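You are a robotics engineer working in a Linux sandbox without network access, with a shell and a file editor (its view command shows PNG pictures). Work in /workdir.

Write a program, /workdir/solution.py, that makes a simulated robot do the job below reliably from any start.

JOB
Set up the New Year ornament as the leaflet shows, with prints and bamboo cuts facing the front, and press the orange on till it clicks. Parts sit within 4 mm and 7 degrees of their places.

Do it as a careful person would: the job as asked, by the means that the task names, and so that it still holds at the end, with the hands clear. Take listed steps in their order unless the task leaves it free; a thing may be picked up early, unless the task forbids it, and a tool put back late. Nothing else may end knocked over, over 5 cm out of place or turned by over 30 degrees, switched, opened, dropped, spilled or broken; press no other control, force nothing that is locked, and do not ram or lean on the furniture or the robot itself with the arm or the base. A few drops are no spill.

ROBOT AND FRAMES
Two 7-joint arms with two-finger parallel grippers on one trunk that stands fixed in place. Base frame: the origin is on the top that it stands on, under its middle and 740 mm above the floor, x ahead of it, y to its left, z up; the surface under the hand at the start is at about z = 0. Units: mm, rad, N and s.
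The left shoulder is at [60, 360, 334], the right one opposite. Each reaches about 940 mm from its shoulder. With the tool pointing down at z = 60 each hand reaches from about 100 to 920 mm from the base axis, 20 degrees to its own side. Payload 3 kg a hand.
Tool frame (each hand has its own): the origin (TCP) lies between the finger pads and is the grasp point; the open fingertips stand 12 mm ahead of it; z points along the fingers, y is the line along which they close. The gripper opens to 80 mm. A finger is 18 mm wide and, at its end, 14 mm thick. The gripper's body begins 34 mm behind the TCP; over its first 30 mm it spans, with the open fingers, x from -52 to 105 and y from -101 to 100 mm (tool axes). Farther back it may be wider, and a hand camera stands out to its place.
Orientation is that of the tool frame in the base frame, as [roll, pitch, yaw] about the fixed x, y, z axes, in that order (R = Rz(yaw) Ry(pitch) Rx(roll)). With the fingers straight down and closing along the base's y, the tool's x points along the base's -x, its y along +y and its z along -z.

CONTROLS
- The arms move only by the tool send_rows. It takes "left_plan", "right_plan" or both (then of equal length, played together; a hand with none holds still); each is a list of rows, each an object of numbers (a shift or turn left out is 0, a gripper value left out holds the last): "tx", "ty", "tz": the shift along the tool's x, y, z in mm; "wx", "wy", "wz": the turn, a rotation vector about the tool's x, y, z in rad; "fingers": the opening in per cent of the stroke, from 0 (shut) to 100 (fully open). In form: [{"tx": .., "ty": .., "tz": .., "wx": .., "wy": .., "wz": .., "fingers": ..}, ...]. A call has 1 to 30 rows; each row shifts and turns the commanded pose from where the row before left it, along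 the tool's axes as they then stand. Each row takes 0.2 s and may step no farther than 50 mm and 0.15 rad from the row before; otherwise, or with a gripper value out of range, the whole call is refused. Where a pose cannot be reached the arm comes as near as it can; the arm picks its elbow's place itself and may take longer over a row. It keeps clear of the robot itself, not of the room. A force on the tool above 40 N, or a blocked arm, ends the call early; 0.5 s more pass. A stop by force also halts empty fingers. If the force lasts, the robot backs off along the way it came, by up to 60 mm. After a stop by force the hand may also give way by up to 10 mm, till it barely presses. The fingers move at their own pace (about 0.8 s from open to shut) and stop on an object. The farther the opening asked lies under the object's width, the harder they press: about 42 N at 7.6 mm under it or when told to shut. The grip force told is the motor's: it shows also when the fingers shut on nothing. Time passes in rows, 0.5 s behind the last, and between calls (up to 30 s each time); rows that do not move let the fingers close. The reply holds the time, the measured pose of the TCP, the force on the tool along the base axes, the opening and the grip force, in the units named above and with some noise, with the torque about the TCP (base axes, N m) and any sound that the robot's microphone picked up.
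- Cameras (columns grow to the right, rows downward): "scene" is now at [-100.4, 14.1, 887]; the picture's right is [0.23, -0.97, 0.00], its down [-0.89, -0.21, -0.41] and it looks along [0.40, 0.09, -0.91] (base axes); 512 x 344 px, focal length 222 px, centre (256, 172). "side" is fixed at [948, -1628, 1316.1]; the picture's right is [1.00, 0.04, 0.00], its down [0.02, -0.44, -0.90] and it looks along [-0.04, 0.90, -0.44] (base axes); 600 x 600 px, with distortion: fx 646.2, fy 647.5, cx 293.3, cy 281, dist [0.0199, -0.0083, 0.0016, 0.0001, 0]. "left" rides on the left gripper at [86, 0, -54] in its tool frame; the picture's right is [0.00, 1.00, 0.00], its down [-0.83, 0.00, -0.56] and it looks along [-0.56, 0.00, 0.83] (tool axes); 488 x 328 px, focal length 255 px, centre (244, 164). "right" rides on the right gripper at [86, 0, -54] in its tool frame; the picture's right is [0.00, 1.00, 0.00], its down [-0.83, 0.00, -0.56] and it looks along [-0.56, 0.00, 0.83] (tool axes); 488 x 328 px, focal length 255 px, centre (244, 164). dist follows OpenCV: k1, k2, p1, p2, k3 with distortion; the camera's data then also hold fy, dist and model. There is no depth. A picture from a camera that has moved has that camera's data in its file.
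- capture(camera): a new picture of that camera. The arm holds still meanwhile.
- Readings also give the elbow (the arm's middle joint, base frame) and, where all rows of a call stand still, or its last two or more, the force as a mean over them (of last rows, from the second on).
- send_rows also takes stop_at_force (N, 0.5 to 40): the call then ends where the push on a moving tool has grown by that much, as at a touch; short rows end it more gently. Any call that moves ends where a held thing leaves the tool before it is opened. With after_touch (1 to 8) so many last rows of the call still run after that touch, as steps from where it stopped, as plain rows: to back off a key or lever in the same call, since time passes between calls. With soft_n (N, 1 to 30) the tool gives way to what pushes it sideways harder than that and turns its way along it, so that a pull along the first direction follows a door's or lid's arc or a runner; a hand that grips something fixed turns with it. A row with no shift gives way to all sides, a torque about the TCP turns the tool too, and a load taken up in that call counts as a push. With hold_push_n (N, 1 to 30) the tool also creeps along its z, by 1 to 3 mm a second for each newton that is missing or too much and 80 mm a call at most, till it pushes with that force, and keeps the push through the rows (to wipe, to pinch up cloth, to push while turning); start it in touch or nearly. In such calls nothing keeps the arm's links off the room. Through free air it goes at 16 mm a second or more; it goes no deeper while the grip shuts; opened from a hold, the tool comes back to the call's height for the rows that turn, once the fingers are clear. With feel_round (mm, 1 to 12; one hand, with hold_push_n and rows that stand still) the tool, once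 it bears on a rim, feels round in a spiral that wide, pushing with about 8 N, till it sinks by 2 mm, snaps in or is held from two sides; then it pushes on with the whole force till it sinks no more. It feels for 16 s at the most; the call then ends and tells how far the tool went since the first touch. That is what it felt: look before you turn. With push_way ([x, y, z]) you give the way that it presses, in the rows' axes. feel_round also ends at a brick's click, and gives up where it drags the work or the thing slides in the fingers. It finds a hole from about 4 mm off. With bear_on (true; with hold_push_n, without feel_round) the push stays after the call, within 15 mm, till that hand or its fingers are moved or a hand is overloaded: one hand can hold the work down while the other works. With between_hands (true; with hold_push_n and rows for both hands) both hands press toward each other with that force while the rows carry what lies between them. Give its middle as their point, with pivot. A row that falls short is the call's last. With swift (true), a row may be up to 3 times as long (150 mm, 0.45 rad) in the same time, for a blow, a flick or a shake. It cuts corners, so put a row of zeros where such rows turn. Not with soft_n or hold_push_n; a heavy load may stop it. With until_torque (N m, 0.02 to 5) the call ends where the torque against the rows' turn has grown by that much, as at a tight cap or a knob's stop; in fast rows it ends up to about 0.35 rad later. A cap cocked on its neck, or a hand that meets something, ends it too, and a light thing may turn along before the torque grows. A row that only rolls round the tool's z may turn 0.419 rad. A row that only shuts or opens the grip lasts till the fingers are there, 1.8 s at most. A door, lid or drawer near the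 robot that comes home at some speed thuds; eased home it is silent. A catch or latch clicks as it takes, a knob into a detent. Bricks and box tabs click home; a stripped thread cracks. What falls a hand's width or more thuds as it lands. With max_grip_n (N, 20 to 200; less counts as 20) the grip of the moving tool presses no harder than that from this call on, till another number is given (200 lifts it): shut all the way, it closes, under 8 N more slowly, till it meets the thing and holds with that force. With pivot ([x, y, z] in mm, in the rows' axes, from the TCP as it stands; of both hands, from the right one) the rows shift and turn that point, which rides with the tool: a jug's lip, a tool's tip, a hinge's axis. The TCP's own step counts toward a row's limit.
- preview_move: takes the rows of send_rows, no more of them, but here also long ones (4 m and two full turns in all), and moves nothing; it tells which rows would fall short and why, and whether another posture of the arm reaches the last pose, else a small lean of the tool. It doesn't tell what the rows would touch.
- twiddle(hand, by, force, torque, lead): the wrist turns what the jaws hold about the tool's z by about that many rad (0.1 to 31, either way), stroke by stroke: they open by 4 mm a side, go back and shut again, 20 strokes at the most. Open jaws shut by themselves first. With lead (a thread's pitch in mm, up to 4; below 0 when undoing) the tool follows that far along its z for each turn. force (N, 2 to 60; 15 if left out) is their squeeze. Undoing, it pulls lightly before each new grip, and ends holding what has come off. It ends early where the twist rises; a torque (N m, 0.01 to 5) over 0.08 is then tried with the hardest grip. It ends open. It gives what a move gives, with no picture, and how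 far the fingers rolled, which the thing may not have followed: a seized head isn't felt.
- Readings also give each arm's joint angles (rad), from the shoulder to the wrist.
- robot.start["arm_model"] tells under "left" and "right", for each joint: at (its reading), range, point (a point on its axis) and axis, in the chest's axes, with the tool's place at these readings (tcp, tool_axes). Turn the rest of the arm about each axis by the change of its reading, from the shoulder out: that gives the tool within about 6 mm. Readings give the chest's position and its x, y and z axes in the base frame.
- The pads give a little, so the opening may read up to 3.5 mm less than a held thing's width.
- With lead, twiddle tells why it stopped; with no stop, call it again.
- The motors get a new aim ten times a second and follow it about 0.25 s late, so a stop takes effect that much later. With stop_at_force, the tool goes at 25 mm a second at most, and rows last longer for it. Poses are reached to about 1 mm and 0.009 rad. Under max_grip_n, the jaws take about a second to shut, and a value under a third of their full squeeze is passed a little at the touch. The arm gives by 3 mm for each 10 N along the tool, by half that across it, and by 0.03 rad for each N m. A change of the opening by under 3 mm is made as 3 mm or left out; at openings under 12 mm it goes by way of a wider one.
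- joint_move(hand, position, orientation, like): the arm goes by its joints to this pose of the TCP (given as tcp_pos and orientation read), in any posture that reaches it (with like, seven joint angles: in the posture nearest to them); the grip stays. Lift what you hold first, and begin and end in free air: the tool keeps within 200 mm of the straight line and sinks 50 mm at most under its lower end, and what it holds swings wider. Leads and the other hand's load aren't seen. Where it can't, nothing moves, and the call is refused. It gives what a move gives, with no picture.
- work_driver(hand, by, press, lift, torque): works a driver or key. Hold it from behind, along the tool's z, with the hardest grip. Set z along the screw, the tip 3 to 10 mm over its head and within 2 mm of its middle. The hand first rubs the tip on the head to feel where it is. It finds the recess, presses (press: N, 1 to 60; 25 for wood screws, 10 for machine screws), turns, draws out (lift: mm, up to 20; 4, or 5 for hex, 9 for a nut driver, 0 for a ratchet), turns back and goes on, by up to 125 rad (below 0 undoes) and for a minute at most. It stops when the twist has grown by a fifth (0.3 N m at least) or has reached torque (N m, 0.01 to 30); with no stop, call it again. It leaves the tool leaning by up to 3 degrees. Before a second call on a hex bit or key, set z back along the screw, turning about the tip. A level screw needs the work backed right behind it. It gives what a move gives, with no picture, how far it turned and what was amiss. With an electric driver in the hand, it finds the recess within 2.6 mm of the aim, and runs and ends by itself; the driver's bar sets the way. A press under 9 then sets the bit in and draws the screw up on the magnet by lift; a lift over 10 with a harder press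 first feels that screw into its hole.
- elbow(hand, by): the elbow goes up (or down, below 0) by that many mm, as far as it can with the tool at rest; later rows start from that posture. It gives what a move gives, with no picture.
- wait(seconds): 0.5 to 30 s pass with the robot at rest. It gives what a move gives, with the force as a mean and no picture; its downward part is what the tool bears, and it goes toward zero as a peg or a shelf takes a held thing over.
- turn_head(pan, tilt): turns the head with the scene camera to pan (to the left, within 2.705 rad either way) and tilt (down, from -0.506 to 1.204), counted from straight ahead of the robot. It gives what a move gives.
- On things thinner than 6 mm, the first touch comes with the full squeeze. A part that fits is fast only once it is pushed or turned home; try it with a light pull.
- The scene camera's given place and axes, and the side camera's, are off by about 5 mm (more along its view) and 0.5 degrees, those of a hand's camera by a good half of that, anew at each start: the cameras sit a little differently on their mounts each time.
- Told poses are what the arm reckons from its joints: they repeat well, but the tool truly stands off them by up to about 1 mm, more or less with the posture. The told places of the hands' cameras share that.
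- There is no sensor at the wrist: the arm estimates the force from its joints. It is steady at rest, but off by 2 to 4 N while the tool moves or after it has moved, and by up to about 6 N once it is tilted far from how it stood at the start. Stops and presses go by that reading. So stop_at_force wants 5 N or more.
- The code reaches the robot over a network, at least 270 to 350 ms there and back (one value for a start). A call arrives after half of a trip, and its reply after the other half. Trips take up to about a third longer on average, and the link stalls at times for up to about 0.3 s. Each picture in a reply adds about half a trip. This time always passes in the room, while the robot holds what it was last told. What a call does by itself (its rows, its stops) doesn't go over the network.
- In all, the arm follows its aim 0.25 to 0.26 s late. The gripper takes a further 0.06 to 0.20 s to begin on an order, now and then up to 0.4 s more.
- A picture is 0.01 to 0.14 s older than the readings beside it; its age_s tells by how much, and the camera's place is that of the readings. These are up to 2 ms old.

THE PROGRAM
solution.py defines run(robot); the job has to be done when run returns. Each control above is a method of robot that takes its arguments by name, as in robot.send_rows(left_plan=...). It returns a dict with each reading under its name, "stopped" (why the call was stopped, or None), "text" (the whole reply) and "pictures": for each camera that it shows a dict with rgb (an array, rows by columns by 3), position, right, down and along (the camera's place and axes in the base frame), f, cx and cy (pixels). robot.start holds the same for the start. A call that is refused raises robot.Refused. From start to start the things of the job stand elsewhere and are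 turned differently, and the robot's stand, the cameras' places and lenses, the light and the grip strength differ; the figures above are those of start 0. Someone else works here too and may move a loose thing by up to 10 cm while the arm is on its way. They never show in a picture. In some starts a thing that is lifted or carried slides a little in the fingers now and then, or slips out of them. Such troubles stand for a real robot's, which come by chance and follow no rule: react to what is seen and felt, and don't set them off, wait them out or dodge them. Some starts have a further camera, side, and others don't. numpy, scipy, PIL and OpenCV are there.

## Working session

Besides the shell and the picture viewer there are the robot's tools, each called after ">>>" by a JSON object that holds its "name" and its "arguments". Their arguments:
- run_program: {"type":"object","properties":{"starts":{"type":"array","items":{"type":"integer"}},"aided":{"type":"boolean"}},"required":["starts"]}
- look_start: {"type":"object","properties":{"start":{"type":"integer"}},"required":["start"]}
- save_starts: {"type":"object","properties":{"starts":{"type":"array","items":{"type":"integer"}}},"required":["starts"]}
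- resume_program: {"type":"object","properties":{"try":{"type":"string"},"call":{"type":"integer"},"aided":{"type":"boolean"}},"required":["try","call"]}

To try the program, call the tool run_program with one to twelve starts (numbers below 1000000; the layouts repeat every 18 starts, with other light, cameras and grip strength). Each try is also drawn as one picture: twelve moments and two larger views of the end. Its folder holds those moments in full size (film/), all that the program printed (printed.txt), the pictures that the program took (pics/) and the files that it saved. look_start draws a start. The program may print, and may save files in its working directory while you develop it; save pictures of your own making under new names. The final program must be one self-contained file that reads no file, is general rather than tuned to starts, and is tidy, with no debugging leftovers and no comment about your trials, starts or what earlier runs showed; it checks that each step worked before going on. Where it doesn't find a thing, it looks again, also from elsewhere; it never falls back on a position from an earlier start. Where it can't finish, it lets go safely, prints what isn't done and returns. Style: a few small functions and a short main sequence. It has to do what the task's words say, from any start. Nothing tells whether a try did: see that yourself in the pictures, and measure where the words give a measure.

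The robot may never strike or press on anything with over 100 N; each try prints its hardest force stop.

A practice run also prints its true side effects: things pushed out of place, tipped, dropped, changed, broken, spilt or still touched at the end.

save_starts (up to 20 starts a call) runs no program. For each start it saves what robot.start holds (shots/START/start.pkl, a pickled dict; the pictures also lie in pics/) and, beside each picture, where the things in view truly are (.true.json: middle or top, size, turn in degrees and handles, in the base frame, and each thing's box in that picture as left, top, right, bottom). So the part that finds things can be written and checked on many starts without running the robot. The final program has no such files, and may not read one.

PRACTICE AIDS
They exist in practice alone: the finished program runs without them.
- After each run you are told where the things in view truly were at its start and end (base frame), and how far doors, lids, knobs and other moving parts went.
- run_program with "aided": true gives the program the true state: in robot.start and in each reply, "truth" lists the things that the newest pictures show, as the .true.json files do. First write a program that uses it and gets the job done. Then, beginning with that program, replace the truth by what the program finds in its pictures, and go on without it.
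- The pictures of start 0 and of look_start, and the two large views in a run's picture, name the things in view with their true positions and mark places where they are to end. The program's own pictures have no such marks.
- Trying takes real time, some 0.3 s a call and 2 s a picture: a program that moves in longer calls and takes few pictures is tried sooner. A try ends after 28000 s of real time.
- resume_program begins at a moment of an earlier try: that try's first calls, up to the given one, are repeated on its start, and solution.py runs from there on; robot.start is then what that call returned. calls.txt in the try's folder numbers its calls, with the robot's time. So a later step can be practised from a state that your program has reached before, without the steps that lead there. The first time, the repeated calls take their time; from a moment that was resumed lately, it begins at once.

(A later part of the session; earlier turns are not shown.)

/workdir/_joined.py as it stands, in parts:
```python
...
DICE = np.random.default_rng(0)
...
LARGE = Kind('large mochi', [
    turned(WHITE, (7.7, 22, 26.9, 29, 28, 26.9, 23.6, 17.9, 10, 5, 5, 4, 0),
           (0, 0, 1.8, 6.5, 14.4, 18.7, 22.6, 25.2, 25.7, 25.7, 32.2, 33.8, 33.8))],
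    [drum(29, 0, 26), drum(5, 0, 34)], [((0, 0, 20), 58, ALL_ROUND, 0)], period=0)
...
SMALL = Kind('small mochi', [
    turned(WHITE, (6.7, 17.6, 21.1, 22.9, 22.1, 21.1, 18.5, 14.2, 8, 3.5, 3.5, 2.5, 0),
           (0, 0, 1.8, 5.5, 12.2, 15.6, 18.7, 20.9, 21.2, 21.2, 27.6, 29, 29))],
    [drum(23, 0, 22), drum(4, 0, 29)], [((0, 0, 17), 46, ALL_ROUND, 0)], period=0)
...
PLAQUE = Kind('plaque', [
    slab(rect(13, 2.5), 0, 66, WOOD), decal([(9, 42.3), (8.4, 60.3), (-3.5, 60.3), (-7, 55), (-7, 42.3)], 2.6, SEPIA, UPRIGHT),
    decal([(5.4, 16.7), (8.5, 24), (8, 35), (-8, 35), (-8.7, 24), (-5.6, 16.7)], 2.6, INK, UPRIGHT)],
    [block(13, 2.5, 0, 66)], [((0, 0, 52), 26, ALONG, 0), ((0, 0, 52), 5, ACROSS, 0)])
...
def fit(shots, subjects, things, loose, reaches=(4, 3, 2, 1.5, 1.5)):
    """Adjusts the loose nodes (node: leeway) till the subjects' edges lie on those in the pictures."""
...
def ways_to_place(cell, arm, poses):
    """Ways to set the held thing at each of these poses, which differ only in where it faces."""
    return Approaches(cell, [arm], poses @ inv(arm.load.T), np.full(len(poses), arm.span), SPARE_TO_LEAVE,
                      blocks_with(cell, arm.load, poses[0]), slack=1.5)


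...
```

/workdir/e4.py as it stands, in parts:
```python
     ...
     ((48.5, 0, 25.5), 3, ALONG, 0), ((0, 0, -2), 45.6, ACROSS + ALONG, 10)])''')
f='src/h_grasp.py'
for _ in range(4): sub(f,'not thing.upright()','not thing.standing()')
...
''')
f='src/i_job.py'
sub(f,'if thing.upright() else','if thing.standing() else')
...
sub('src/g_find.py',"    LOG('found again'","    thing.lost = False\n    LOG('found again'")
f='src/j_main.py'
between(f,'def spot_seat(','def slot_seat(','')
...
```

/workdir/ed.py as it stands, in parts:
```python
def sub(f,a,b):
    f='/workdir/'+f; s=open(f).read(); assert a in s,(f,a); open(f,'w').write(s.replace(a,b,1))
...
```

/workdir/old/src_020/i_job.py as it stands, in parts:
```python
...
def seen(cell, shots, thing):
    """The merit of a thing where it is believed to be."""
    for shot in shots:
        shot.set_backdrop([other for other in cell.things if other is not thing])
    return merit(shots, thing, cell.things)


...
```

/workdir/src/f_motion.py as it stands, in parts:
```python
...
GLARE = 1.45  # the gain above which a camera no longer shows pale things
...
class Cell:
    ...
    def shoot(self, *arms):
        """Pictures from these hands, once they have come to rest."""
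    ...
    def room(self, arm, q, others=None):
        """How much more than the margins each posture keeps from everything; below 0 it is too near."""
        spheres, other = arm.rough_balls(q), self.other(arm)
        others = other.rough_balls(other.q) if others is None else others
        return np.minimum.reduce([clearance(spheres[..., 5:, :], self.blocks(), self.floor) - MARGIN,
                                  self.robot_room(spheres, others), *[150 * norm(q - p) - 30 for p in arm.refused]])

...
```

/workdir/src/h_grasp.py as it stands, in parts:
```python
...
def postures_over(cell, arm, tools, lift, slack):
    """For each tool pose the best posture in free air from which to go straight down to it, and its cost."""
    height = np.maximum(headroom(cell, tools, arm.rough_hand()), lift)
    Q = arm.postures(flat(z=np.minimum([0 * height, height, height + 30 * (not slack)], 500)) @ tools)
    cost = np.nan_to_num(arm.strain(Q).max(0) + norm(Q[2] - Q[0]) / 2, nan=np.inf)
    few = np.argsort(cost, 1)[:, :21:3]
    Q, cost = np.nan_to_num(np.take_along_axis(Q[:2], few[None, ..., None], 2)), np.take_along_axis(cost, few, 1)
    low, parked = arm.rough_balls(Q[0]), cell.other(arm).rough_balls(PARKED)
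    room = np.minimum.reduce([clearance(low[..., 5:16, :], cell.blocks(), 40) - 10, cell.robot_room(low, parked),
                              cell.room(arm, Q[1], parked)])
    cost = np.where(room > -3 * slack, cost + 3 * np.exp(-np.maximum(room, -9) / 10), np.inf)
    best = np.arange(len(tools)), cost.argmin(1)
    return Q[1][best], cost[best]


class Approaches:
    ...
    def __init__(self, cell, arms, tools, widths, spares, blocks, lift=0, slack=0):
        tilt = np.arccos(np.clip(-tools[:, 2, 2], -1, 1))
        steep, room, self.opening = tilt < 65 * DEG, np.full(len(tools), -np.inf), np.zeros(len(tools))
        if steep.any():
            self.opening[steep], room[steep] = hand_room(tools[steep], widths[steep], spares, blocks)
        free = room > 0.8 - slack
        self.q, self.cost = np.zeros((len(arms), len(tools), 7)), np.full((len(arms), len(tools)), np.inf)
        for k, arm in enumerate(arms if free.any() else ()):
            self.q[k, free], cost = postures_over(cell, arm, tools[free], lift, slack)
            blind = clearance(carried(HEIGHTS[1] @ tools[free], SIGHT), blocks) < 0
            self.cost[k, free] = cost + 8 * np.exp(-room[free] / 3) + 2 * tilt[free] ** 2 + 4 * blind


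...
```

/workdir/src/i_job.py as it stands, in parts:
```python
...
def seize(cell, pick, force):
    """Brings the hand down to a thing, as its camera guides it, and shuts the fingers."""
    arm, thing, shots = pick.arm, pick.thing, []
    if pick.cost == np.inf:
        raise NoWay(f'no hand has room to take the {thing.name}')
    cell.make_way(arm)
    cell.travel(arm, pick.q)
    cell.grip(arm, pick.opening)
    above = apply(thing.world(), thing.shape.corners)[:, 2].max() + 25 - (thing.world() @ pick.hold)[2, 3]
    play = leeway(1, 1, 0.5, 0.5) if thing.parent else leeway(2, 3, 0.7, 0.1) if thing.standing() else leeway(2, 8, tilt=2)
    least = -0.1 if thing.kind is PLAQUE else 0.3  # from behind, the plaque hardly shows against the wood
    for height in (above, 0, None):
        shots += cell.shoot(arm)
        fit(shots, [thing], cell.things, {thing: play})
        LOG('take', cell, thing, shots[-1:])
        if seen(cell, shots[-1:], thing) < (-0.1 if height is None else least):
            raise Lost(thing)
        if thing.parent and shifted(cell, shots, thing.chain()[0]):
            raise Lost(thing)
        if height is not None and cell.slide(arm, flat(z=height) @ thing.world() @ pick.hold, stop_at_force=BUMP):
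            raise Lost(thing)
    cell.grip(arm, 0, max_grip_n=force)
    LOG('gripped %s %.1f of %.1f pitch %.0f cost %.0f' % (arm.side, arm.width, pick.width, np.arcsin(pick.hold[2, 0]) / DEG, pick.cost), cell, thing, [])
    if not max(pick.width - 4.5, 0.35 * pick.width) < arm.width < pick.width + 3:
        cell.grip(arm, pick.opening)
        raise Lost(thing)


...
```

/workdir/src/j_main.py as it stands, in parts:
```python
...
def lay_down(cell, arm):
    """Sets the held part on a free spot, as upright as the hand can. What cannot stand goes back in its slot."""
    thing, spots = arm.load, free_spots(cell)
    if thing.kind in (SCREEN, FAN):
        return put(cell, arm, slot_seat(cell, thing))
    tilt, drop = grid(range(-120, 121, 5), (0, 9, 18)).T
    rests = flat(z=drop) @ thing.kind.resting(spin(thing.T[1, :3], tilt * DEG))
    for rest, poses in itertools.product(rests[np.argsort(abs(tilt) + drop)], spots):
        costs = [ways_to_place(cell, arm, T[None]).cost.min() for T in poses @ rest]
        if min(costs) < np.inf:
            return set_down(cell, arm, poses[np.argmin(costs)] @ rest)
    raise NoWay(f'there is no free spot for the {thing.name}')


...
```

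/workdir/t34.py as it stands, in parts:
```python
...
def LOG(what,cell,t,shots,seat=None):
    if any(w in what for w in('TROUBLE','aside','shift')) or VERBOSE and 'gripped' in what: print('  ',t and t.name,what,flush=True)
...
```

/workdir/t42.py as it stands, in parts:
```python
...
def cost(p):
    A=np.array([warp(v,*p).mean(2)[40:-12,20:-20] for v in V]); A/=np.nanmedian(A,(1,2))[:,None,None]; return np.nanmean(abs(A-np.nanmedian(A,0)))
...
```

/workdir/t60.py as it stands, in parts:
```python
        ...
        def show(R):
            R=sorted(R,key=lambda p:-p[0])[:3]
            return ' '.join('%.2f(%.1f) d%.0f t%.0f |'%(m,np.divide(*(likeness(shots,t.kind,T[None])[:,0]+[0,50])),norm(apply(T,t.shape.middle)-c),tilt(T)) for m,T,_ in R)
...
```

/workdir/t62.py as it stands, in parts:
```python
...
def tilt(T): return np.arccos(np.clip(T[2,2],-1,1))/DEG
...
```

```bash
cd /workdir && cat src/f_motion.py; cat t68.py t34.py
```

```text
# ---------------------------------------------------------------- moving

FREE_AIR = 90  # the arms travel above this, over any loose part wherever it may be
ABOVE_ALL = 280  # and above this while the tall things are not yet found
MARGIN = 18
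GLARE = 1.45  # the gain above which a camera no longer shows pale things
PARKED = np.array([-1.5, -0.4, 0, 1.9, 0, 1.5, -0.8])
JOINT_WEIGHTS = np.array([1, 1, 0.8, 1, 0.6, 0.6, 0.3])
MAST = [drum(58, 0, 60), block(96, 32, 0, 110, flat(-20)), drum(40, 0, 680, pose((-10, 0, 100), (0, -0.19, 0))),
        drum(110, 740, 980, flat(-120))]


class Arm(Linkage):
    """An arm's readings, its camera, and what it holds."""

    def __init__(self, start, side):
        super().__init__(start, side)
        self.side, self.slip, self.load, self.span, self.refused = side, Node(), None, 0, []
        self.note(start)
        picture = start['pictures'][side]
        axes = Rotation.from_matrix(np.transpose([picture[k] for k in ('right', 'down', 'along')])).as_matrix()
        self.mount = Node(inv(self.tool) @ frame(axes, picture['position']))
        self.aim, self.gain = self.tool, np.ones(3, np.float32)
        base = flat(*self.points[0, :2])
        self.base = [drum(104, 0, 180, base), drum(85, 0, 280, base), block(110, 110, 0, 80, base @ flat(-70), 60)]

    def note(self, reply):
        """Takes up the readings. `tool` is where the joints put the tool, `stance` where the pictures do."""
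        def read(name):
            return np.array(reply[f'{self.side}_{name}'])
        self.tool = frame(Rotation.from_euler('xyz', read('orientation')).as_matrix(), read('tcp_pos'))
        self.q, self.width, self.force = read('joint angles'), float(read('gripper_width')), read('wrist_force')
        self.stance = self.slip.parent = Node(self.tool)

    def reckoned(self, tool):
        """The reading at which the tool will truly have this pose, going by the last fit."""
        return self.tool @ inv(self.stance.T) @ tool

    def rough_hand(self):
        return np.vstack([ROUGH_HAND, carried(self.load.T, bulk(self.load))]) if self.load else ROUGH_HAND

    def rough_balls(self, q):
        tool, links = self.forward(q)
        return np.concatenate([links, carried(tool, self.rough_hand())], -2)


def bulk(thing):
    """A few balls that cover a thing."""
    return balls(8, np.unique((np.vstack([thing.shape.corners, thing.shape.dots[:40]]) / 12).round(), axis=0) * 12)


class Cell:
    """The robot and the things known to stand around it."""

    def __init__(self, robot):
        self.robot, self.things, self.board, self.holder = robot, [], None, None
        self.floor, self.heard = ABOVE_ALL, ''
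        self.table = ConvexHull(grid((-40, 800), (-740, 740))).equations
        self.arms = [Arm(robot.start, side) for side in ('left', 'right')]
        self.body = MAST + self.arms[0].base + self.arms[1].base  # with the berth that the robot gives itself

    def other(self, arm):
        return self.arms[arm is self.arms[0]]

    def call(self, control, **arguments):
        """Uses a control, and notices when a held thing has slipped out. Gives why it was stopped, if it was."""
        try:
            reply = getattr(self.robot, control)(**arguments)
        except self.robot.Refused as refusal:
            raise NoWay(f'{control} was refused: {refusal}') from None
        self.heard += str(reply.get('heard', ''))
        for arm in self.arms:
            arm.note(reply)
        for arm in self.arms:
            if arm.load and (arm.width < 0.35 * arm.span or 'left the tool' in str(reply['stopped'])):
                thing, arm.load = arm.load, None
                thing.attach(None, flat(*arm.tool[:2, 3]))
                for each in self.arms:
                    each.aim = each.tool
                raise Lost(thing)
        return reply['stopped']

    def blocks(self, without=()):
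        left_out = [*without, *(arm.load for arm in self.arms)]
        return [b for thing in self.things if thing not in left_out for b in thing.blocks()]

    def shoot(self, *arms):
        """Pictures from these hands, once they have come to rest."""
        self.call('wait', seconds=0.5)
        spheres = [part for a in self.arms
                   for part in (a.forward(a.q)[1], carried(a.tool, HAND_BODY), finger_balls(a.tool, a.width))]
        spheres += [balls(80, np.linspace(a.points[0] * [1, 1, 0], a.points[0], 5)) for a in self.arms]
        spheres = np.vstack([*spheres, balls(60, [[0, 0, 20], [0, 0, 90]])])
        shots = [Shot(arm, self.robot.capture(camera=arm.side)['pictures'][arm.side], spheres, self.table) for arm in arms]
        for shot in shots:
            shot.balance()
        return shots

    def slide(self, arm, tool, step=40, **options):
        """Moves the tool in a straight line. Gives why it was stopped, if it was."""
        start, way = arm.aim, twist(inv(arm.aim) @ tool).reshape(2, 3)
        count, rows = int(max(norm(way) / (step, 0.1))) + 1, []
        for k in range(1, count + 1):
            row = twist(inv(arm.aim) @ start @ pose(*way * k / count))
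            row = np.r_[row[:3].round(1), row[3:].round(3)]
            arm.aim = arm.aim @ pose(row[:3], row[3:])
            rows.append(dict(zip(('tx', 'ty', 'tz', 'wx', 'wy', 'wz'), row.tolist())))
        for k in range(0, count, 30):
            if stopped := self.call('send_rows', **{f'{arm.side}_plan': rows[k:k + 30]}, **options):
                arm.aim = start @ pose(*way * (apply(inv(start), arm.tool[:3, 3]) @ way[0]) / (way[0] @ way[0] + 1e-3))
                break
        if (apart(arm.aim, arm.tool) > (2.5, 0.03)).any():
            arm.aim = arm.tool
        return stopped

    def reach(self, arm, tool, step=40, **options):
        """Slides to a pose that nothing should keep the hand from."""
        for _ in range(2):
            if stopped := self.slide(arm, tool, step, **options):
                raise Trouble(f'the {arm.side} hand was {stopped}')
            if (apart(tool, arm.tool) < (2.5, 0.03)).all():
                return
        raise NoWay(f'the {arm.side} hand fell short')

    def grip(self, arm, opening, **options):
        self.call('send_rows', **{f'{arm.side}_plan': [{'fingers': min(opening / 0.8, 100)}]}, **options)

    def room(self, arm, q, others=None):
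        """How much more than the margins each posture keeps from everything; below 0 it is too near."""
        spheres, other = arm.rough_balls(q), self.other(arm)
        others = other.rough_balls(other.q) if others is None else others
        return np.minimum.reduce([clearance(spheres[..., 5:, :], self.blocks(), self.floor) - MARGIN,
                                  self.robot_room(spheres, others), *[150 * norm(q - p) - 30 for p in arm.refused]])

    def robot_room(self, spheres, others):
        """How far an arm's balls keep from the robot's body, the other arm's balls and the arm's own links."""
        own = np.minimum(gap(spheres[..., :5, :], spheres[..., 12:, :]), gap(spheres[..., 5:10, :], spheres[..., 16:, :]))
        body = clearance(spheres[..., 5:, :], self.body, -np.inf)
        return np.minimum.reduce([body, gap(spheres, others) - 24, own - 8])

    def advance(self, arm, a, b):
        """How far the straight way from posture a to b is clear. From a tight spot it only must not get tighter."""
        along = np.linspace(a, b, int(norm((b - a) * JOINT_WEIGHTS) / 0.035) + 2)
        room = self.room(arm, along)
        blocked = np.flatnonzero(room < min(room[0] - 0.5, -3))
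        return along[max(blocked[0] - 4, 0)] if len(blocked) else b

    def route(self, arm, goal):
        """Postures from here to the goal, with a clear straight way between each two. Ways grow from both ends."""
        trees, target = ([[arm.q]], [[goal]]), goal
        for turn in range(600):
            for tree in trees[::(-1) ** turn]:
                way = tree[norm((np.array([way[-1] for way in tree]) - target) * JOINT_WEIGHTS).argmin()]
                end = self.advance(arm, way[-1], target)
                tree.append(way + [end])
                met, target = end is target, end
            if met:
                return self.shorten(arm, trees[0][-1] + trees[1][-1][-2::-1])
            spread = min(0.15 + turn / 40, 1)
            target = arm.q + DICE.uniform(0.2, 0.8) * (goal - arm.q) + DICE.normal(0, 0.8 * spread, 7)
            target += DICE.uniform(0, spread) * (PARKED - target) * [0, 1, 1, 1, 0.5, 0.5, 0]  # more upright
            target = np.clip(target, arm.low + 0.15, arm.high - 0.15)
        raise NoWay(f'the {arm.side} arm has no clear way')

    def shorten(self, arm, way):
        """Leaves out the postures that a way can do without."""
        for k in range(len(way) - 1, 1, -1):
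            if self.advance(arm, way[0], way[k]) is way[k]:
                return way[:1] + self.shorten(arm, way[k:])
        return way[:1] + self.shorten(arm, way[1:]) if way else way

    def hop(self, arm, q, halvings=2):
        """One move by the joints. Where the robot refuses it, it is made in halves, and at last by rows."""
        tool = arm.forward(q)[0]
        try:
            stopped = self.call('joint_move', hand=arm.side, position=tool[:3, 3].tolist(), like=q.tolist(),
                                orientation=Rotation.from_matrix(tool[:3, :3]).as_euler('xyz').tolist())
        except NoWay:
            if halvings:
                self.hop(arm, (arm.q + q) / 2, halvings - 1)
                return self.hop(arm, q, halvings - 1)
            stopped = self.slide(arm, tool)
            if not stopped and abs((arm.q - q) * JOINT_WEIGHTS).max() > 0.25:
                arm.refused = arm.refused[-5:] + [q]
                raise
        arm.aim = arm.tool if stopped or (apart(tool, arm.tool) > (2.5, 0.03)).any() else tool
        if stopped:
            raise Trouble(f'the {arm.side} arm was {stopped}')

    def travel(self, arm, goal):
        """Takes the arm through free air to these joint angles, in short moves."""
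        if abs(goal - arm.q).max() < 0.03:
            return
        way = self.route(arm, goal)
        for a, b in zip(way, way[1:]):
            for q in np.linspace(a, b, int(abs((b - a) * JOINT_WEIGHTS).max() / 0.7) + 2)[1:]:
                self.hop(arm, q)

    def rise(self, arm):
        """Lifts the hand straight up into free air, gently at first."""
        height = min(headroom(self, arm.aim[None], arm.rough_hand())[0], 250)
        top = flat(z=height) @ arm.aim
        if height > 30:
            self.reach(arm, flat(z=25) @ arm.aim, step=7)
        if height > 0:
            self.reach(arm, top)

    def park(self, arm):
        if abs(arm.q - PARKED).max() > 0.3:
            self.travel(arm, PARKED)

    def make_way(self, arm):
        """Parks the other arm. Where this one is in its way, it leaves first."""
        try:
            self.park(self.other(arm))
        except NoWay:
            self.park(arm)
            self.park(self.other(arm))

    def aim_camera(self, arms, spot, distances, tilts, dislike, subjects=(), others=None):
        """Takes one of the hands to where its camera has a free view of the spot. Gives that arm, or None."""
        heading, tilt, distance = grid(np.arange(0, 360, 20) * DEG, np.multiply(tilts, DEG), distances).T
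        looking_down = frame([Y, X, -Z], np.outer(distance, Z))
        cameras = flat(*spot, heading) @ frame(spin(Y, -tilt), np.zeros(3)) @ looking_down
        towards = unit(cameras[:, :3, 3] - spot)
        sight = np.stack([balls(8, spot + towards * s) for s in np.linspace(45, min(distances) - 40, 16)], 1)
        hidden = clearance(sight, self.blocks(subjects) + MAST, -np.inf) < 0
        if others is not None:
            hidden |= gap(sight, others[others[:, 3] > 8]) < -8
        wish, options = 4 * hidden + distance / 200 + dislike(towards), []
        for arm in arms:
            Q = arm.postures(cameras @ inv(arm.mount.T))
            cost = np.nan_to_num(arm.strain(Q) / 2 + norm((Q - arm.q) * JOINT_WEIGHTS) / 6, nan=np.inf) + wish[:, None]
            best = np.argsort(cost, 1)[:, :12:4]
            Q, cost = np.take_along_axis(Q, best[..., None], 1), np.take_along_axis(cost, best, 1)
            Q, cost = Q[cost < np.inf], cost[cost < np.inf] + 10 * (arm.gain.max() > GLARE)
            if len(Q):
                rooms = self.room(arm, Q, self.other(arm).rough_balls(PARKED) if others is None else others)
                options += [(c, arm, q) for c, q, room in zip(cost, Q, rooms) if room > 3]
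        for _, arm, q in sorted(options, key=lambda option: option[0])[:12:3]:
            try:
                if others is None:
                    self.make_way(arm)
                self.travel(arm, q)
                return arm
            except NoWay as trouble:
                print(f'Trying another view, as {trouble}.')
        return None

    def look(self, spot, distances, tilts, dislike, arms=None, subjects=()):
        """A list with a picture of the spot, or without where no hand gets there."""
        arm = self.aim_camera(arms or self.arms, np.array(spot, float), distances, tilts, dislike, subjects)
        return self.shoot(arm) if arm else []


def headroom(cell, tools, hand):
    """How far each tool has to go up till the hand (balls) is in free air."""
    spheres = carried(tools, hand)
    least = np.maximum(cell.floor + MARGIN + 4 - (spheres[..., 2] - spheres[..., 3]).min(-1), 0)
    height, blocks = np.full(len(tools), np.inf), cell.blocks()
    for more in range(0, 220, 20):
        low = np.flatnonzero(height == np.inf)
        free = low[clearance(spheres[low] + np.outer(least[low] + more, [0, 0, 1, 0])[:, None], blocks) > MARGIN + 3]
        height[free] = least[free] + more
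    return height
from t34 import *
R=np.random.default_rng(int(sys.argv[1]))
CASES=[(LARGE,151,0),(SMALL,147,0),(FRUIT,180,0),(FRUIT,42,0),(TUB,180,0),(TUB,90,0),(BARREL,180,None),(BARREL,86,None),(BAMBOO,91,None),(FOOT,90,0),(TRAY,177,0),(TRAY,90,0),(TRAY,90,90),(TRAY,90,180),(TRAY,7,None),(PLAQUE,90,0),(PLAQUE,90,180),(PLAQUE,90,90),(PLAQUE,180,0),(FAN,90,0),(FAN,90,180)]
def rest_after(k,t):
    if k in(LARGE,SMALL): return 0 if t<78 else 149
    if k is FRUIT: return 0 if t<88 else 180
    if k is TRAY: return 0 if t<83 else 90 if t<100 else 177
    edge={BAMBOO:14,PLAQUE:5}.get(k,42); return 0 if t<edge else 90 if t<180-edge else 180
def topple(cell,thing,*a):
    T=thing.world(); t=np.arccos(np.clip(T[2,2],-1,1))/DEG; low=apply(T,thing.shape.corners)[:,2].min(); new=rest_after(thing.kind,t); trail.append('%.0f^%.0f'%(t,low))
    ax=unit(np.cross(Z,T[:3,2])+1e-9*X); thing.T=flat(*thing.centre()[:2])@thing.kind.resting(spin(ax,(new-t)*DEG)@T[:3,:3]); thing.lost=False
S.find_again=topple
if "-v" in sys.argv: S.LOG=lambda w,cell,t,*a: print("   ",w,t and t.centre(),"%.0fs"%(time.time()-t0),flush=True) if w[:4] in("grip","set ","TROU") else 0
for k,t,roll in CASES:
    if len(sys.argv)>3 and k.name not in sys.argv[3]: continue
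    out=[]
    for rep in range(int(sys.argv[2])):
        n=R.integers(18); robot=Mock(pickle.load(open(f'shots/{n}/start.pkl','rb'))); cell=robot.cell=Cell(robot); t0=time.time()
        cell.things=true_things(LAY[n]); cell.floor=FREE_AIR; cell.board,cell.holder=[[x for x in cell.things if x.kind is kk][0] for kk in(BOARD,HOLDER)]
        for x in cell.things:
            if x.kind in SLOTS: x.attach(cell.holder)
        for a in cell.arms: cell.hop(a,PARKED)
        seats=leaflet_steps(cell.things); i=[s.thing.kind for s in seats].index(k); seat=seats[i]; thing=seat.thing
        for s in seats[:i]: s.thing.attach(s.base,s.goal())
        while True:
            u=R.uniform(); c=thing.centre()*u+(1-u)*seat.goal()[:3,3]+R.normal(0,50,3)
            T=flat(*c[:2],0,R.uniform(0,7))@k.resting(spin(X,t*DEG)@spin(Z,R.uniform(0,7) if roll is None else roll*DEG))
            if clearance(carried(T,balls(1,k.shape.dots[:200]))[None],cell.blocks([thing])+cell.body,-np.inf)[0]>0 and c[0]>30: break
        thing.attach(None,T); trail=[]
        try: persist(cell,set_up,seat,tries=3); ok='ok'
        except Trouble as e: ok='FAIL(%s L%d gap %.0f)'%(e,n,clearance(carried(thing.world(),balls(0,k.shape.dots[:200]))[None],cell.blocks([thing]),-np.inf)[0])
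        out.append('%s %s %.0fs'%(','.join(trail),ok,time.time()-t0))
    print(k.name,t,roll,' | '.join(out),flush=True)
"""a mock robot that follows orders exactly, with vision replaced by the truth: tests the logic and the planner"""
from lib import *
import traceback
LAY=pickle.load(open('layouts.pkl','rb'))
class Mock:
    class Refused(Exception): pass
    def __init__(s,start):
        s.start=start; s.r={k:v for k,v in start.items()}; s.r['stopped']=None; s.n=0
    def tool(s,side): return frame(Rotation.from_euler('xyz',s.r[side+'_orientation']).as_matrix(),s.r[side+'_tcp_pos'])
    def set(s,side,T,q):
        s.r[side+'_orientation']=Rotation.from_matrix(T[:3,:3]).as_euler('xyz'); s.r[side+'_tcp_pos']=T[:3,3]; s.r[side+'_joint angles']=q
    def wait(s,**k): return s.r
    def joint_move(s,hand,position,orientation,like):
        s.n+=1; s.set(hand,frame(Rotation.from_euler('xyz',orientation).as_matrix(),position),np.array(like)); return s.r
    def send_rows(s,**k):
        side='left' if 'left_plan' in k else 'right'; T=s.tool(side); arm=s.cell.arms[side=='right']; q=np.array(s.r[side+'_joint angles']); s.n+=1
        for row in k[side+'_plan']:
            if 'tx' in row:
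                T=T@pose([row[a] for a in('tx','ty','tz')],[row[a] for a in('wx','wy','wz')]); Q=arm.postures(T); d=np.nan_to_num(norm(Q-q),nan=9)
                if d.min()<1: q=Q[d.argmin()]
                elif not s.n==getattr(s,'told',0) and '-j' in sys.argv: s.told=s.n; print('   jump',side,T[:3,3])
            if 'fingers' in row: s.r[side+'_gripper_width']=row['fingers']*.8 or s.width
        s.r['heard']='snap' if 'hold_push_n' in k else ''
        s.set(side,T,q); return s.r
def LOG(what,cell,t,shots,seat=None):
    if any(w in what for w in('TROUBLE','aside','shift')) or VERBOSE and 'gripped' in what: print('  ',t and t.name,what,flush=True)
S.LOG=LOG; VERBOSE='-v' in sys.argv
class NoShot:
    def __init__(s,arm): s.arm=arm; s.T=arm.tool@arm.mount.T
    def camera(s): return s.T
S.Cell.shoot=lambda self,*arms:[NoShot(a) for a in arms]
S.find_again=lambda *a:None; S.shifted=lambda *a:False; S.fit=lambda *a,**k:None; S.seen=S.measure=S.settle=lambda *a:1; S.support=lambda *a:(1,1); S.watch=lambda *a:[]
_seize=S.seize
def seize(cell,pick,force): cell.robot.width=pick.width; _seize(cell,pick,force)
S.seize=seize
_route=S.Cell.route
def route(self,arm,goal):
    t0=time.time()
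    try: way=_route(self,arm,goal)
    except NoWay: way=None
    if '-r' in sys.argv and (way is None or len(way)>2):
        r,self.robot=self.robot,None; pickle.dump((self,arm.side,goal,way is None),open('routes/%d_%d.pkl'%(n,r.n),'wb')); self.robot=r
    if way is None: raise NoWay('no clear way')
    return way
S.Cell.route=route
S.Kind.__reduce__=lambda k:(kind_named,(k.name,))
for n in [] if __name__!="__main__" else [int(a) for a in sys.argv[1:] if a[0]!='-']:
    robot=Mock(pickle.load(open(f'shots/{n}/start.pkl','rb'))); t0=time.time()
    def survey(cell):
        robot.cell=cell; cell.things=true_things(LAY[n%18]); cell.floor=FREE_AIR
        cell.board,cell.holder=[[t for t in cell.things if t.kind is k][0] for k in(BOARD,HOLDER)]
        for t in cell.things:
            if t.kind in SLOTS: t.attach(cell.holder)
        for a in cell.arms: cell.hop(a,PARKED)
    S.survey=survey; print('layout',n,flush=True)
    try: S.run(robot)
    except Exception: traceback.print_exc()
    print('   %d moves, %.0f s'%(robot.n,time.time()-t0),flush=True)
```

```bash
cd /workdir && export OMP_NUM_THREADS=1 OPENBLAS_NUM_THREADS=1 && cat ed.py && python - <<'E'
from ed import *
sub('src/j_main.py','''    for rest, poses in itertools.product(rests[np.argsort(abs(tilt) + drop)], spots):
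        costs = [ways_to_place(cell, arm, T[None]).cost.min() for T in poses @ rest]
''','''    for rest, poses in itertools.product(rests[np.argsort(abs(tilt) + drop * 20 / (20 + abs(tilt)))], spots):
        costs = [ways_to_place(cell, arm, T[None]).cost.min() + DICE.uniform(0, 2) for T in poses @ rest]
''')
sub('t34.py',"S.find_again=lambda *a:None;","S.find_again=lambda cell,thing,*a:setattr(thing,'lost',False);")
E
python build.py dev_log.py; sed -n 1,30p lib.py | cut -c1-200; (timeout 560 python t34.py 0 1 2 3 4 5 6 7 8 > o1.txt 2>&1 &) ; timeout 560 python t68.py 1 2 "orange tub barrel tray fan" 
```

```text
def sub(f,a,b):
    f='/workdir/'+f; s=open(f).read(); assert a in s,(f,a); open(f,'w').write(s.replace(a,b,1))
def between(f,a,b,new):
    """replaces from the start of a up to the start of b (None: the end)"""
    f='/workdir/'+f; s=open(f).read(); i=s.index(a); j=len(s) if b is None else s.index(b,i+1); open(f,'w').write(s[:i]+new+s[j:])
"""offline helpers: rebuilds a Cell and Shots from a survey.pkl"""
import pickle,glob,time,sys,numpy as np,cv2
src=''.join(open(f).read()+'\n' for f in sorted(glob.glob('/workdir/src/*.py')))
import os
open('/workdir/_joined%d.tmp'%os.getpid(),'w').write(src); os.replace('/workdir/_joined%d.tmp'%os.getpid(),'/workdir/_joined.py')
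from _joined import *
import _joined as S
S.LOG=lambda *a:None
from mont import mont
np.set_printoptions(precision=2,suppress=True,linewidth=170)
KINDS={'lacquer board':BOARD,'offering stand foot':FOOT,'offering tray':TRAY,'large mochi':LARGE,'small mochi':SMALL,'straw tub':TUB,'bamboo bundle':BAMBOO,'sake barrel':BARREL,'gold screen':SCREEN,'r
class Fake:
    def __init__(s,start): s.start=start
def true_things(truth):
    return [Thing(KINDS[t['name']],flat(*t['centre'][:2],t['foot_top_z'][0],t['yaw']*DEG)) for t in truth if t['name'] in KINDS]
def load(path):
    D=pickle.load(open(path,'rb')); cell=Cell(Fake(D['start'])); shots=[]
    for r in D['raw']:
        arm=cell.arms[r['side']=='right']; arm.stance=Node(r['tool']); s=Shot(arm,r['pic'],r['balls'],cell.table); s.raw=r['pic']['rgb']; shots.append(s)
    learn_table(cell,shots[:8])
    for s in shots[8:]: s.balance(); s.table=cell.table
    return cell,shots,D
def draw(shot,things,allthings=None,k=2,img=None):
    im=cv2.resize(np.clip(shot.image if img is None else img,0,255).astype(np.uint8),None,fx=k,fy=k,interpolation=cv2.INTER_CUBIC)
    for t in things:
        p,w,st=shot.outline(t,allthings or things)
        if len(p):
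            for u in (shot.project(t,p,w)[1]+.5)*k: im[int(u[1]),int(u[0])]=(0,255,255)
    return im
SURVEYS=sorted(glob.glob('/workdir/runs/*/survey.pkl'))
orange 180 0 85^7 ok 21s | 90^7,90^-2,85^7 ok 41s
orange 42 0 0^-2 ok 8s | 0^-2 ok 8s
tub 180 0 85^7,0^-2 ok 20s | 90^-2,0^-2 ok 20s
tub 90 0 0^-2 ok 11s | 0^-2 ok 10s
   None TROUBLE no hand has room for the barrel
Trying again, as no hand has room for the barrel.
   None TROUBLE no hand has room for the barrel
Trying again, as no hand has room for the barrel.
   None TROUBLE no hand has room for the barrel
barrel 180 None 90^-2,0^-2 ok 17s | 90^-2,0^-2 FAIL(no hand has room for the barrel L7 gap 50) 24s
barrel 86 None 0^-2 ok 8s | 0^-2 ok 13s
tray 177 0 90^-2,90^-2,90^-2,90^-2,0^-2 ok 123s | 85^-2,0^-2 ok 26s
Trying another view, as no clear way.
tray 90 0 90^-2,0^-2 ok 40s | 85^-2,90^-2,90^-2,0^-2 ok 102s
Trying another view, as no clear way.
tray 90 90 90^-2,0^-2 ok 47s | 0^-2 ok 8s
```

```bash
cd /workdir && cat o1.txt; ls runs | tail -30; grep -v REFUSED runs/023_start14/log.txt | grep -E "take|TROUBLE|gripped" | cut -c1-170 | head -70
```

```text
layout 0
   None shift from [237. 103.] 134 to [262. 103.] 159 force [0. 0. 0.]
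   bamboo aside to [440. 400.]
   None TROUBLE the hand has no room to set the bamboo there
Trying again, as the hand has no room to set the bamboo there.
   None TROUBLE the hand has no room to set the bamboo there
Trying again, as the hand has no room to set the bamboo there.
   436 moves, 145 s
layout 1
   352 moves, 47 s
layout 2
   377 moves, 59 s
layout 3
   None shift from [419.  36.] 2 to [397.35  48.5 ] 2 force [0. 0. 0.]
   350 moves, 61 s
layout 4
Trying another view, as no clear way.
Trying another view, as no clear way.
   350 moves, 62 s
layout 5
Trying another view, as no clear way.
   barrel aside to [400. 240.]
   388 moves, 73 s
layout 6
Trying another view, as no clear way.
Trying another view, as no clear way.
   352 moves, 55 s
layout 7
   None shift from [166. 121.] -84 to [276. 121.] -84 force [0. 0. 0.]
30.0 pitch 30 cost 59 [440.02 279.99  12.1 ] 88s
    set down at [446.05 269.52  15.14] tilt 90 [440.02 279.99 136.35] 92s
021_start17
021_start4
021_start6
021_start8
021_start9
022_start7
023_start0
023_start1
023_start11
023_start12
023_start13
023_start14
023_start16
023_start2
023_start3
023_start5
023_start7
023_start8
024_start19
024_start20
024_start21
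024_start22
024_start23
024_start26
024_start27
024_start31
024_start38
024_start45
024_start46
024_start49
  2 c96 t530 foot take merit 0.86 r0.70/337 miss  err [-0. -0. -0.] yaw 1 tilt 0/0 
  3 c99 t534 foot take merit 0.73 r0.68/386 miss  err [-0.2 -0.1  0.2] yaw 0 tilt 0/0 
  4 c102 t538 foot take merit 0.51 r0.45/307 miss  err [-0.3  0.   0.2] yaw 0 tilt 0/0 
  5 c103 t541 foot gripped right 53.9 of 54.0 pitch 10 cost 5  miss   
 12 c146 t655 screen take merit 1.46 r0.99/494 miss  err [-0.3 -0.3 -0.6] yaw -0 tilt 0/0 
 13 c149 t659 screen take merit 1.47 r1.00/500 miss  err [-0.3 -0.4 -0.6] yaw -0 tilt 0/0 
 14 c152 t663 screen take merit 0.66 r0.68/519 miss  err [-0.2 -0.5 -0.8] yaw -0 tilt 0/0 
 15 c153 t666 screen gripped right 4.1 of 4.0 pitch 10 cost 5  miss   
 22 c197 t822 tray take merit 1.13 r0.87/698 miss  err [-0.4  0.3 -0.5] yaw -0 tilt 0/0 
 23 c200 t826 tray take merit 1.19 r0.85/616 miss  err [-0.4  0.6 -0.2] yaw -0 tilt 0/0 
 24 c203 t830 tray take merit 1.10 r0.83/446 miss  err [-0.4  0.5 -0.2] yaw -0 tilt 0/0 
 25 c204 t833 tray gripped right 2.3 of 3.0 pitch 0 cost 11  miss   
 32 c249 t967 large mochi take merit -0.01 l0.00/0 miss  err [ 0.  -0.5  0.4] yaw 0 tilt 0/0 
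        TROUBLE the large mochi is not where it was c249
 34 c277 t1019 large mochi take merit -0.01 l0.00/0 miss  err [-0.8 -0.8  0.4] yaw 0 tilt 0/0 
        TROUBLE the large mochi is not where it was c277
 36 c306 t1071 large mochi take merit -0.00 l0.00/0 miss  err [-0.1 -0.3  0.3] yaw 0 tilt 0/0 
        TROUBLE the large mochi is not where it was c306
 38 c335 t1123 large mochi take merit -0.01 l0.00/0 miss  err [-0.6 -0.9  0.2] yaw 0 tilt 0/0 
        TROUBLE the large mochi is not where it was c335
 40 c363 t1171 large mochi take merit -0.02 l0.00/0 miss  err [-0.4 -1.1  0.5] yaw -0 tilt 0/0 
        TROUBLE the large mochi is not where it was c363
 42 c391 t1224 large mochi take merit -0.00 l0.00/0 miss  err [-0.9 -0.3  0.8] yaw 0 tilt 0/0 
        TROUBLE the large mochi is not where it was c391
 44 c414 t1265 large mochi take merit 1.32 r0.94/103 miss  err [-0.  -0.4 -0.2] yaw 0 tilt 0/0 
 45 c417 t1270 large mochi take merit 1.19 r0.76/155 miss  err [-0.  -0.4 -0.1] yaw 0 tilt 0/0 
 46 c420 t1274 large mochi take merit 0.75 r0.27/274 miss  err [-0.1 -0.3  0.3] yaw 0 tilt 0/0 
 47 c421 t1276 large mochi gripped right 55.7 of 58.0 pitch 0 cost 4  miss   
 54 c465 t1398 fan take merit 1.29 l0.89/358 miss  err [-0.7 -0.1 -0. ] yaw -0 tilt 0/0 
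 55 c468 t1402 fan take merit 1.38 l0.92/351 miss  err [-0.7  0.2  0. ] yaw -0 tilt 0/0 
 56 c471 t1406 fan take merit 1.30 l0.83/348 miss  err [-0.7 -0.1  0.1] yaw -0 tilt 0/0 
 57 c472 t1409 fan gripped left 2.9 of 3.0 pitch 10 cost 4  miss   
 65 c515 t1553 small mochi take merit 1.28 r0.90/93 miss  err [-0.5 -0.3 -0.2] yaw 0 tilt 0/0 
 66 c518 t1558 small mochi take merit 1.14 r0.69/178 miss  err [-0.4 -0.3 -0.1] yaw 0 tilt 0/0 
 67 c521 t1562 small mochi take merit 0.90 r0.42/243 miss  err [-0.5 -0.4 -0.2] yaw 0 tilt 0/0 
 68 c522 t1565 small mochi gripped right 44.7 of 46.0 pitch -20 cost 9  miss   
 75 c567 t1677 orange take merit 1.33 r0.99/81 miss  err [-0.6  0.5 -0.3] yaw 0 tilt 0/0 
 76 c570 t1683 orange take merit 1.37 r1.00/136 miss  err [-0.7  0.6 -0.2] yaw 0 tilt 0/0 
 77 c573 t1686 orange take merit 0.93 r0.88/173 miss  err [-0.4  0.1  0.3] yaw 0 tilt 0/0 
 78 c574 t1689 orange gripped right 29.3 of 30.0 pitch -10 cost 9  miss   
 85 c614 t1810 tub take merit 1.36 r0.89/481 miss  err [ 0.6 -0.1 -0. ] yaw 0 tilt 0/0 
 86 c617 t1815 tub take merit 1.38 r0.90/661 miss  err [ 0.8 -0.4  0.5] yaw -0 tilt 0/0 
 87 c620 t1819 tub take merit 1.13 r0.92/424 miss  err [ 0.6 -0.3  0.4] yaw 0 tilt 0/0 
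 88 c621 t1822 tub gripped right 33.3 of 34.0 pitch -30 cost 10  miss   
 96 c662 t1931 bamboo take merit 1.35 r0.97/199 miss  err [0.6 0.4 0.2] yaw 0 tilt 0/0 
 97 c665 t1935 bamboo take merit 1.36 r0.97/212 miss  err [0.6 0.5 0.2] yaw 0 tilt 0/0 
 98 c668 t1939 bamboo take merit 1.44 r0.99/310 miss  err [0.7 0.6 0.1] yaw 0 tilt 0/0 
 99 c669 t1941 bamboo gripped right 19.1 of 19.6 pitch 60 cost 9  miss   
106 c704 t2027 tub take merit 1.34 l0.89/417 miss  err [-0.2  0.2 -0.1] yaw 0 tilt 0/0 
107 c707 t2031 tub take merit 1.17 l0.93/521 miss  err [-0.3  0.3 -0.2] yaw 0 tilt 0/0 
108 c710 t2035 tub take merit 0.79 l0.92/379 miss  err [0.2 0.5 0.4] yaw -0 tilt 0/0 
109 c711 t2038 tub gripped left 33.1 of 34.0 pitch -30 cost 7  miss   
118 c758 t2153 bamboo take merit 0.42 l0.59/203 miss  err [-0.3 -1.   0.3] yaw 1 tilt 0/0 
119 c761 t2157 bamboo take merit 0.45 l0.60/231 miss  err [-0.3 -0.8  0.5] yaw 1 tilt 0/0 
120 c764 t2161 bamboo take merit 0.57 l0.53/365 miss  err [-0.3 -0.7  0.9] yaw 0 tilt 0/0 
121 c765 t2163 bamboo gripped left 20.0 of 20.9 pitch 40 cost 14  miss   
129 c817 t2285 bamboo take merit 1.14 r0.82/247 miss  err [-0.3  0.5  0.2] yaw 0 tilt 0/0 
130 c820 t2288 bamboo take merit 1.07 r0.80/296 miss  err [-0.2  0.3  0.3] yaw 0 tilt 0/0 
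131 c823 t2292 bamboo take merit 0.90 r0.67/428 miss  err [-0.   0.3  0.4] yaw -0 tilt 0/0 
132 c824 t2295 bamboo gripped right 18.8 of 19.5 pitch 50 cost 8  miss   
140 c869 t2400 barrel take merit 1.17 r0.71/269 miss  err [-0.4 -0.5 -0.3] yaw -1 tilt 0/0 
141 c872 t2403 barrel take merit 1.22 r0.76/267 miss  err [-0.4 -0.9 -0.7] yaw -1 tilt 0/0 
142 c875 t2405 barrel take merit 1.22 r0.76/263 miss  err [-0.4 -1.1 -1. ] yaw -2 tilt 0/0 
143 c876 t2407 barrel gripped right 0.0 of 32.0 pitch -10 cost 10  miss   
        TROUBLE the barrel is not where it was c877
146 c909 t2457 barrel take merit 1.14 r0.67/284 miss  err [-0.2 -0.5 -0.3] yaw 1 tilt 0/0 
147 c912 t2461 barrel take merit 1.03 r0.68/432 miss  err [-0.2 -0.6 -0.2] yaw -1 tilt 0/0 
148 c915 t2464 barrel take merit 0.81 r0.65/542 miss  err [-0.1 -0.3  0.2] yaw -1 tilt 0/0 
149 c916 t2466 barrel gripped right 30.4 of 32.0 pitch -10 cost 10  miss   
156 c969 t2577 plaque take merit 0.68 r0.78/238 miss  err [ 0.   0.6 -0. ] yaw -0 tilt 0/0 
```

```bash
cd /workdir && export OMP_NUM_THREADS=1 OPENBLAS_NUM_THREADS=1 && python - <<'E'
from ed import *
sub('src/i_job.py','''    least = -0.1 if thing.kind is PLAQUE else 0.3  # from behind, the plaque hardly shows against the wood
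    for height in (above, 0, None):
        shots += cell.shoot(arm)
        fit(shots, [thing], cell.things, {thing: play})
        LOG('take', cell, thing, shots[-1:])
        if seen(cell, shots[-1:], thing) < (-0.1 if height is None else least):
''','''    for height in (above, 0, None):
        shots += cell.shoot(arm)
        fit(shots, [thing], cell.things, {thing: play})
        LOG('take', cell, thing, shots[-1:])
        faint = height is None or thing.kind is PLAQUE or arm.dazzled() and thing.kind in (LARGE, SMALL)
        if seen(cell, shots[-1:], thing) < (-0.1 if faint else 0.3):
''')
sub('src/f_motion.py','''    def rough_hand(self):''','''    def dazzled(self):
        """Whether its camera is so bright that pale things no longer show."""
        return self.gain.max() > 1.45

    def rough_hand(self):''')
sub('src/f_motion.py','''GLARE = 1.45  # the gain above which a camera no longer shows pale things
''','')
sub('src/f_motion.py','10 * (arm.gain.max() > GLARE)','10 * arm.dazzled()')
sub('src/h_grasp.py','''            self.cost[k, free] = cost + 8 * np.exp(-room[free] / 3) + 2 * tilt[free] ** 2 + 4 * blind
''','''            cost += 4 * blind + 6 * arm.dazzled()
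            self.cost[k, free] = cost + 8 * np.exp(-room[free] / 3) + 2 * tilt[free] ** 2
''')
E
grep -n GLARE src/*; python build.py dev_log.py; tail -8 o1.txt; timeout 500 python t34.py 0 -v
```

```text
layout 6
Trying another view, as no clear way.
Trying another view, as no clear way.
   352 moves, 55 s
layout 7
   None shift from [166. 121.] -84 to [276. 121.] -84 force [0. 0. 0.]
30.0 pitch 30 cost 59 [440.02 279.99  12.1 ] 88s
    set down at [446.05 269.52  15.14] tilt 90 [440.02 279.99 136.35] 92s
layout 0
   board gripped right 45.6 of 45.6 pitch 0 cost 15
   None shift from [237. 103.] 134 to [262. 103.] 159 force [0. 0. 0.]
   foot gripped left 54.0 of 54.0 pitch 20 cost 7
   screen gripped left 4.0 of 4.0 pitch 10 cost 4
   tray gripped right 3.0 of 3.0 pitch -20 cost 14
   large mochi gripped right 58.0 of 58.0 pitch -10 cost 7
   fan gripped left 3.0 of 3.0 pitch 10 cost 4
   small mochi gripped left 46.0 of 46.0 pitch -20 cost 10
   orange gripped right 30.0 of 30.0 pitch -10 cost 9
   tub gripped right 34.0 of 34.0 pitch -20 cost 5
   tub gripped right 34.0 of 34.0 pitch -20 cost 9
   bamboo gripped left 20.8 of 20.8 pitch 50 cost 10
   bamboo aside to [440. 400.]
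   bamboo gripped left 19.5 of 19.5 pitch 50 cost 7
   bamboo gripped right 19.5 of 19.5 pitch 40 cost 18
   None TROUBLE the hand has no room to set the bamboo there
Trying again, as the hand has no room to set the bamboo there.
   None TROUBLE the hand has no room to set the bamboo there
Trying again, as the hand has no room to set the bamboo there.
   barrel gripped right 32.0 of 32.0 pitch -10 cost 5
   plaque gripped left 26.0 of 26.0 pitch -20 cost 7
   436 moves, 121 s
```

```bash
cd /workdir && export OMP_NUM_THREADS=1 OPENBLAS_NUM_THREADS=1 && ps aux | grep -E "python" | grep -v grep | cut -c1-150; python - <<'E'
from ed import *
sub('src/h_grasp.py','''    few = np.argsort(cost, 1)[:, :21:3]
''','''    few = np.argsort(cost, 1)[:, slice(30) if slack else slice(0, 21, 3)]
''')
E
(timeout 570 python t34.py 8 9 10 11 12 13 > o2.txt 2>&1 &) ; timeout 570 python t34.py 0 7 14 15 16 17; cat o2.txt
```

```text
layout 0
   None shift from [237. 103.] 134 to [262. 103.] 159 force [0. 0. 0.]
   bamboo aside to [440. 400.]
   None TROUBLE no clear way
Trying again, as no clear way.
   434 moves, 141 s
layout 7
   None shift from [166. 121.] -84 to [276. 121.] -84 force [0. 0. 0.]
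   None TROUBLE no clear way
Trying again, as no clear way.
   None TROUBLE no clear way
Trying again, as no clear way.
   None TROUBLE no clear way
Trying again, as no clear way.
   None TROUBLE no clear way
Trying again, as no clear way.
   None TROUBLE no clear way
Trying again, as no clear way.
   None TROUBLE no clear way
Trying again, as no clear way.
   None TROUBLE no clear way
Trying again, as no clear way.
   None TROUBLE no clear way
Trying again, as no clear way.
   None TROUBLE no clear way
Trying again, as no clear way.
   469 moves, 175 s
layout 14
   414 moves, 61 s
layout 15
   355 moves, 48 s
layout 16
   376 moves, 50 s
layout 17
   None TROUBLE no clear way
Trying again, as no clear way.
   None TROUBLE no clear way
Trying again, as no clear way.
   373 moves, 65 s
layout 8
   356 moves, 46 s
layout 9
   340 moves, 41 s
layout 10
   356 moves, 49 s
layout 11
   None shift from [240. 138.] -171 to [265. 138.] -146 force [0. 0. 0.]
   barrel aside to [600. -80.]
   393 moves, 104 s
layout 12
   None shift from [254. -71.] -6 to [292.11 -49.  ] -18 force [0. 0. 0.]
   bamboo aside to [360. 160.]
   436 moves, 150 s
layout 13
Trying another view, as no clear way.
   354 moves, 59 s
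```

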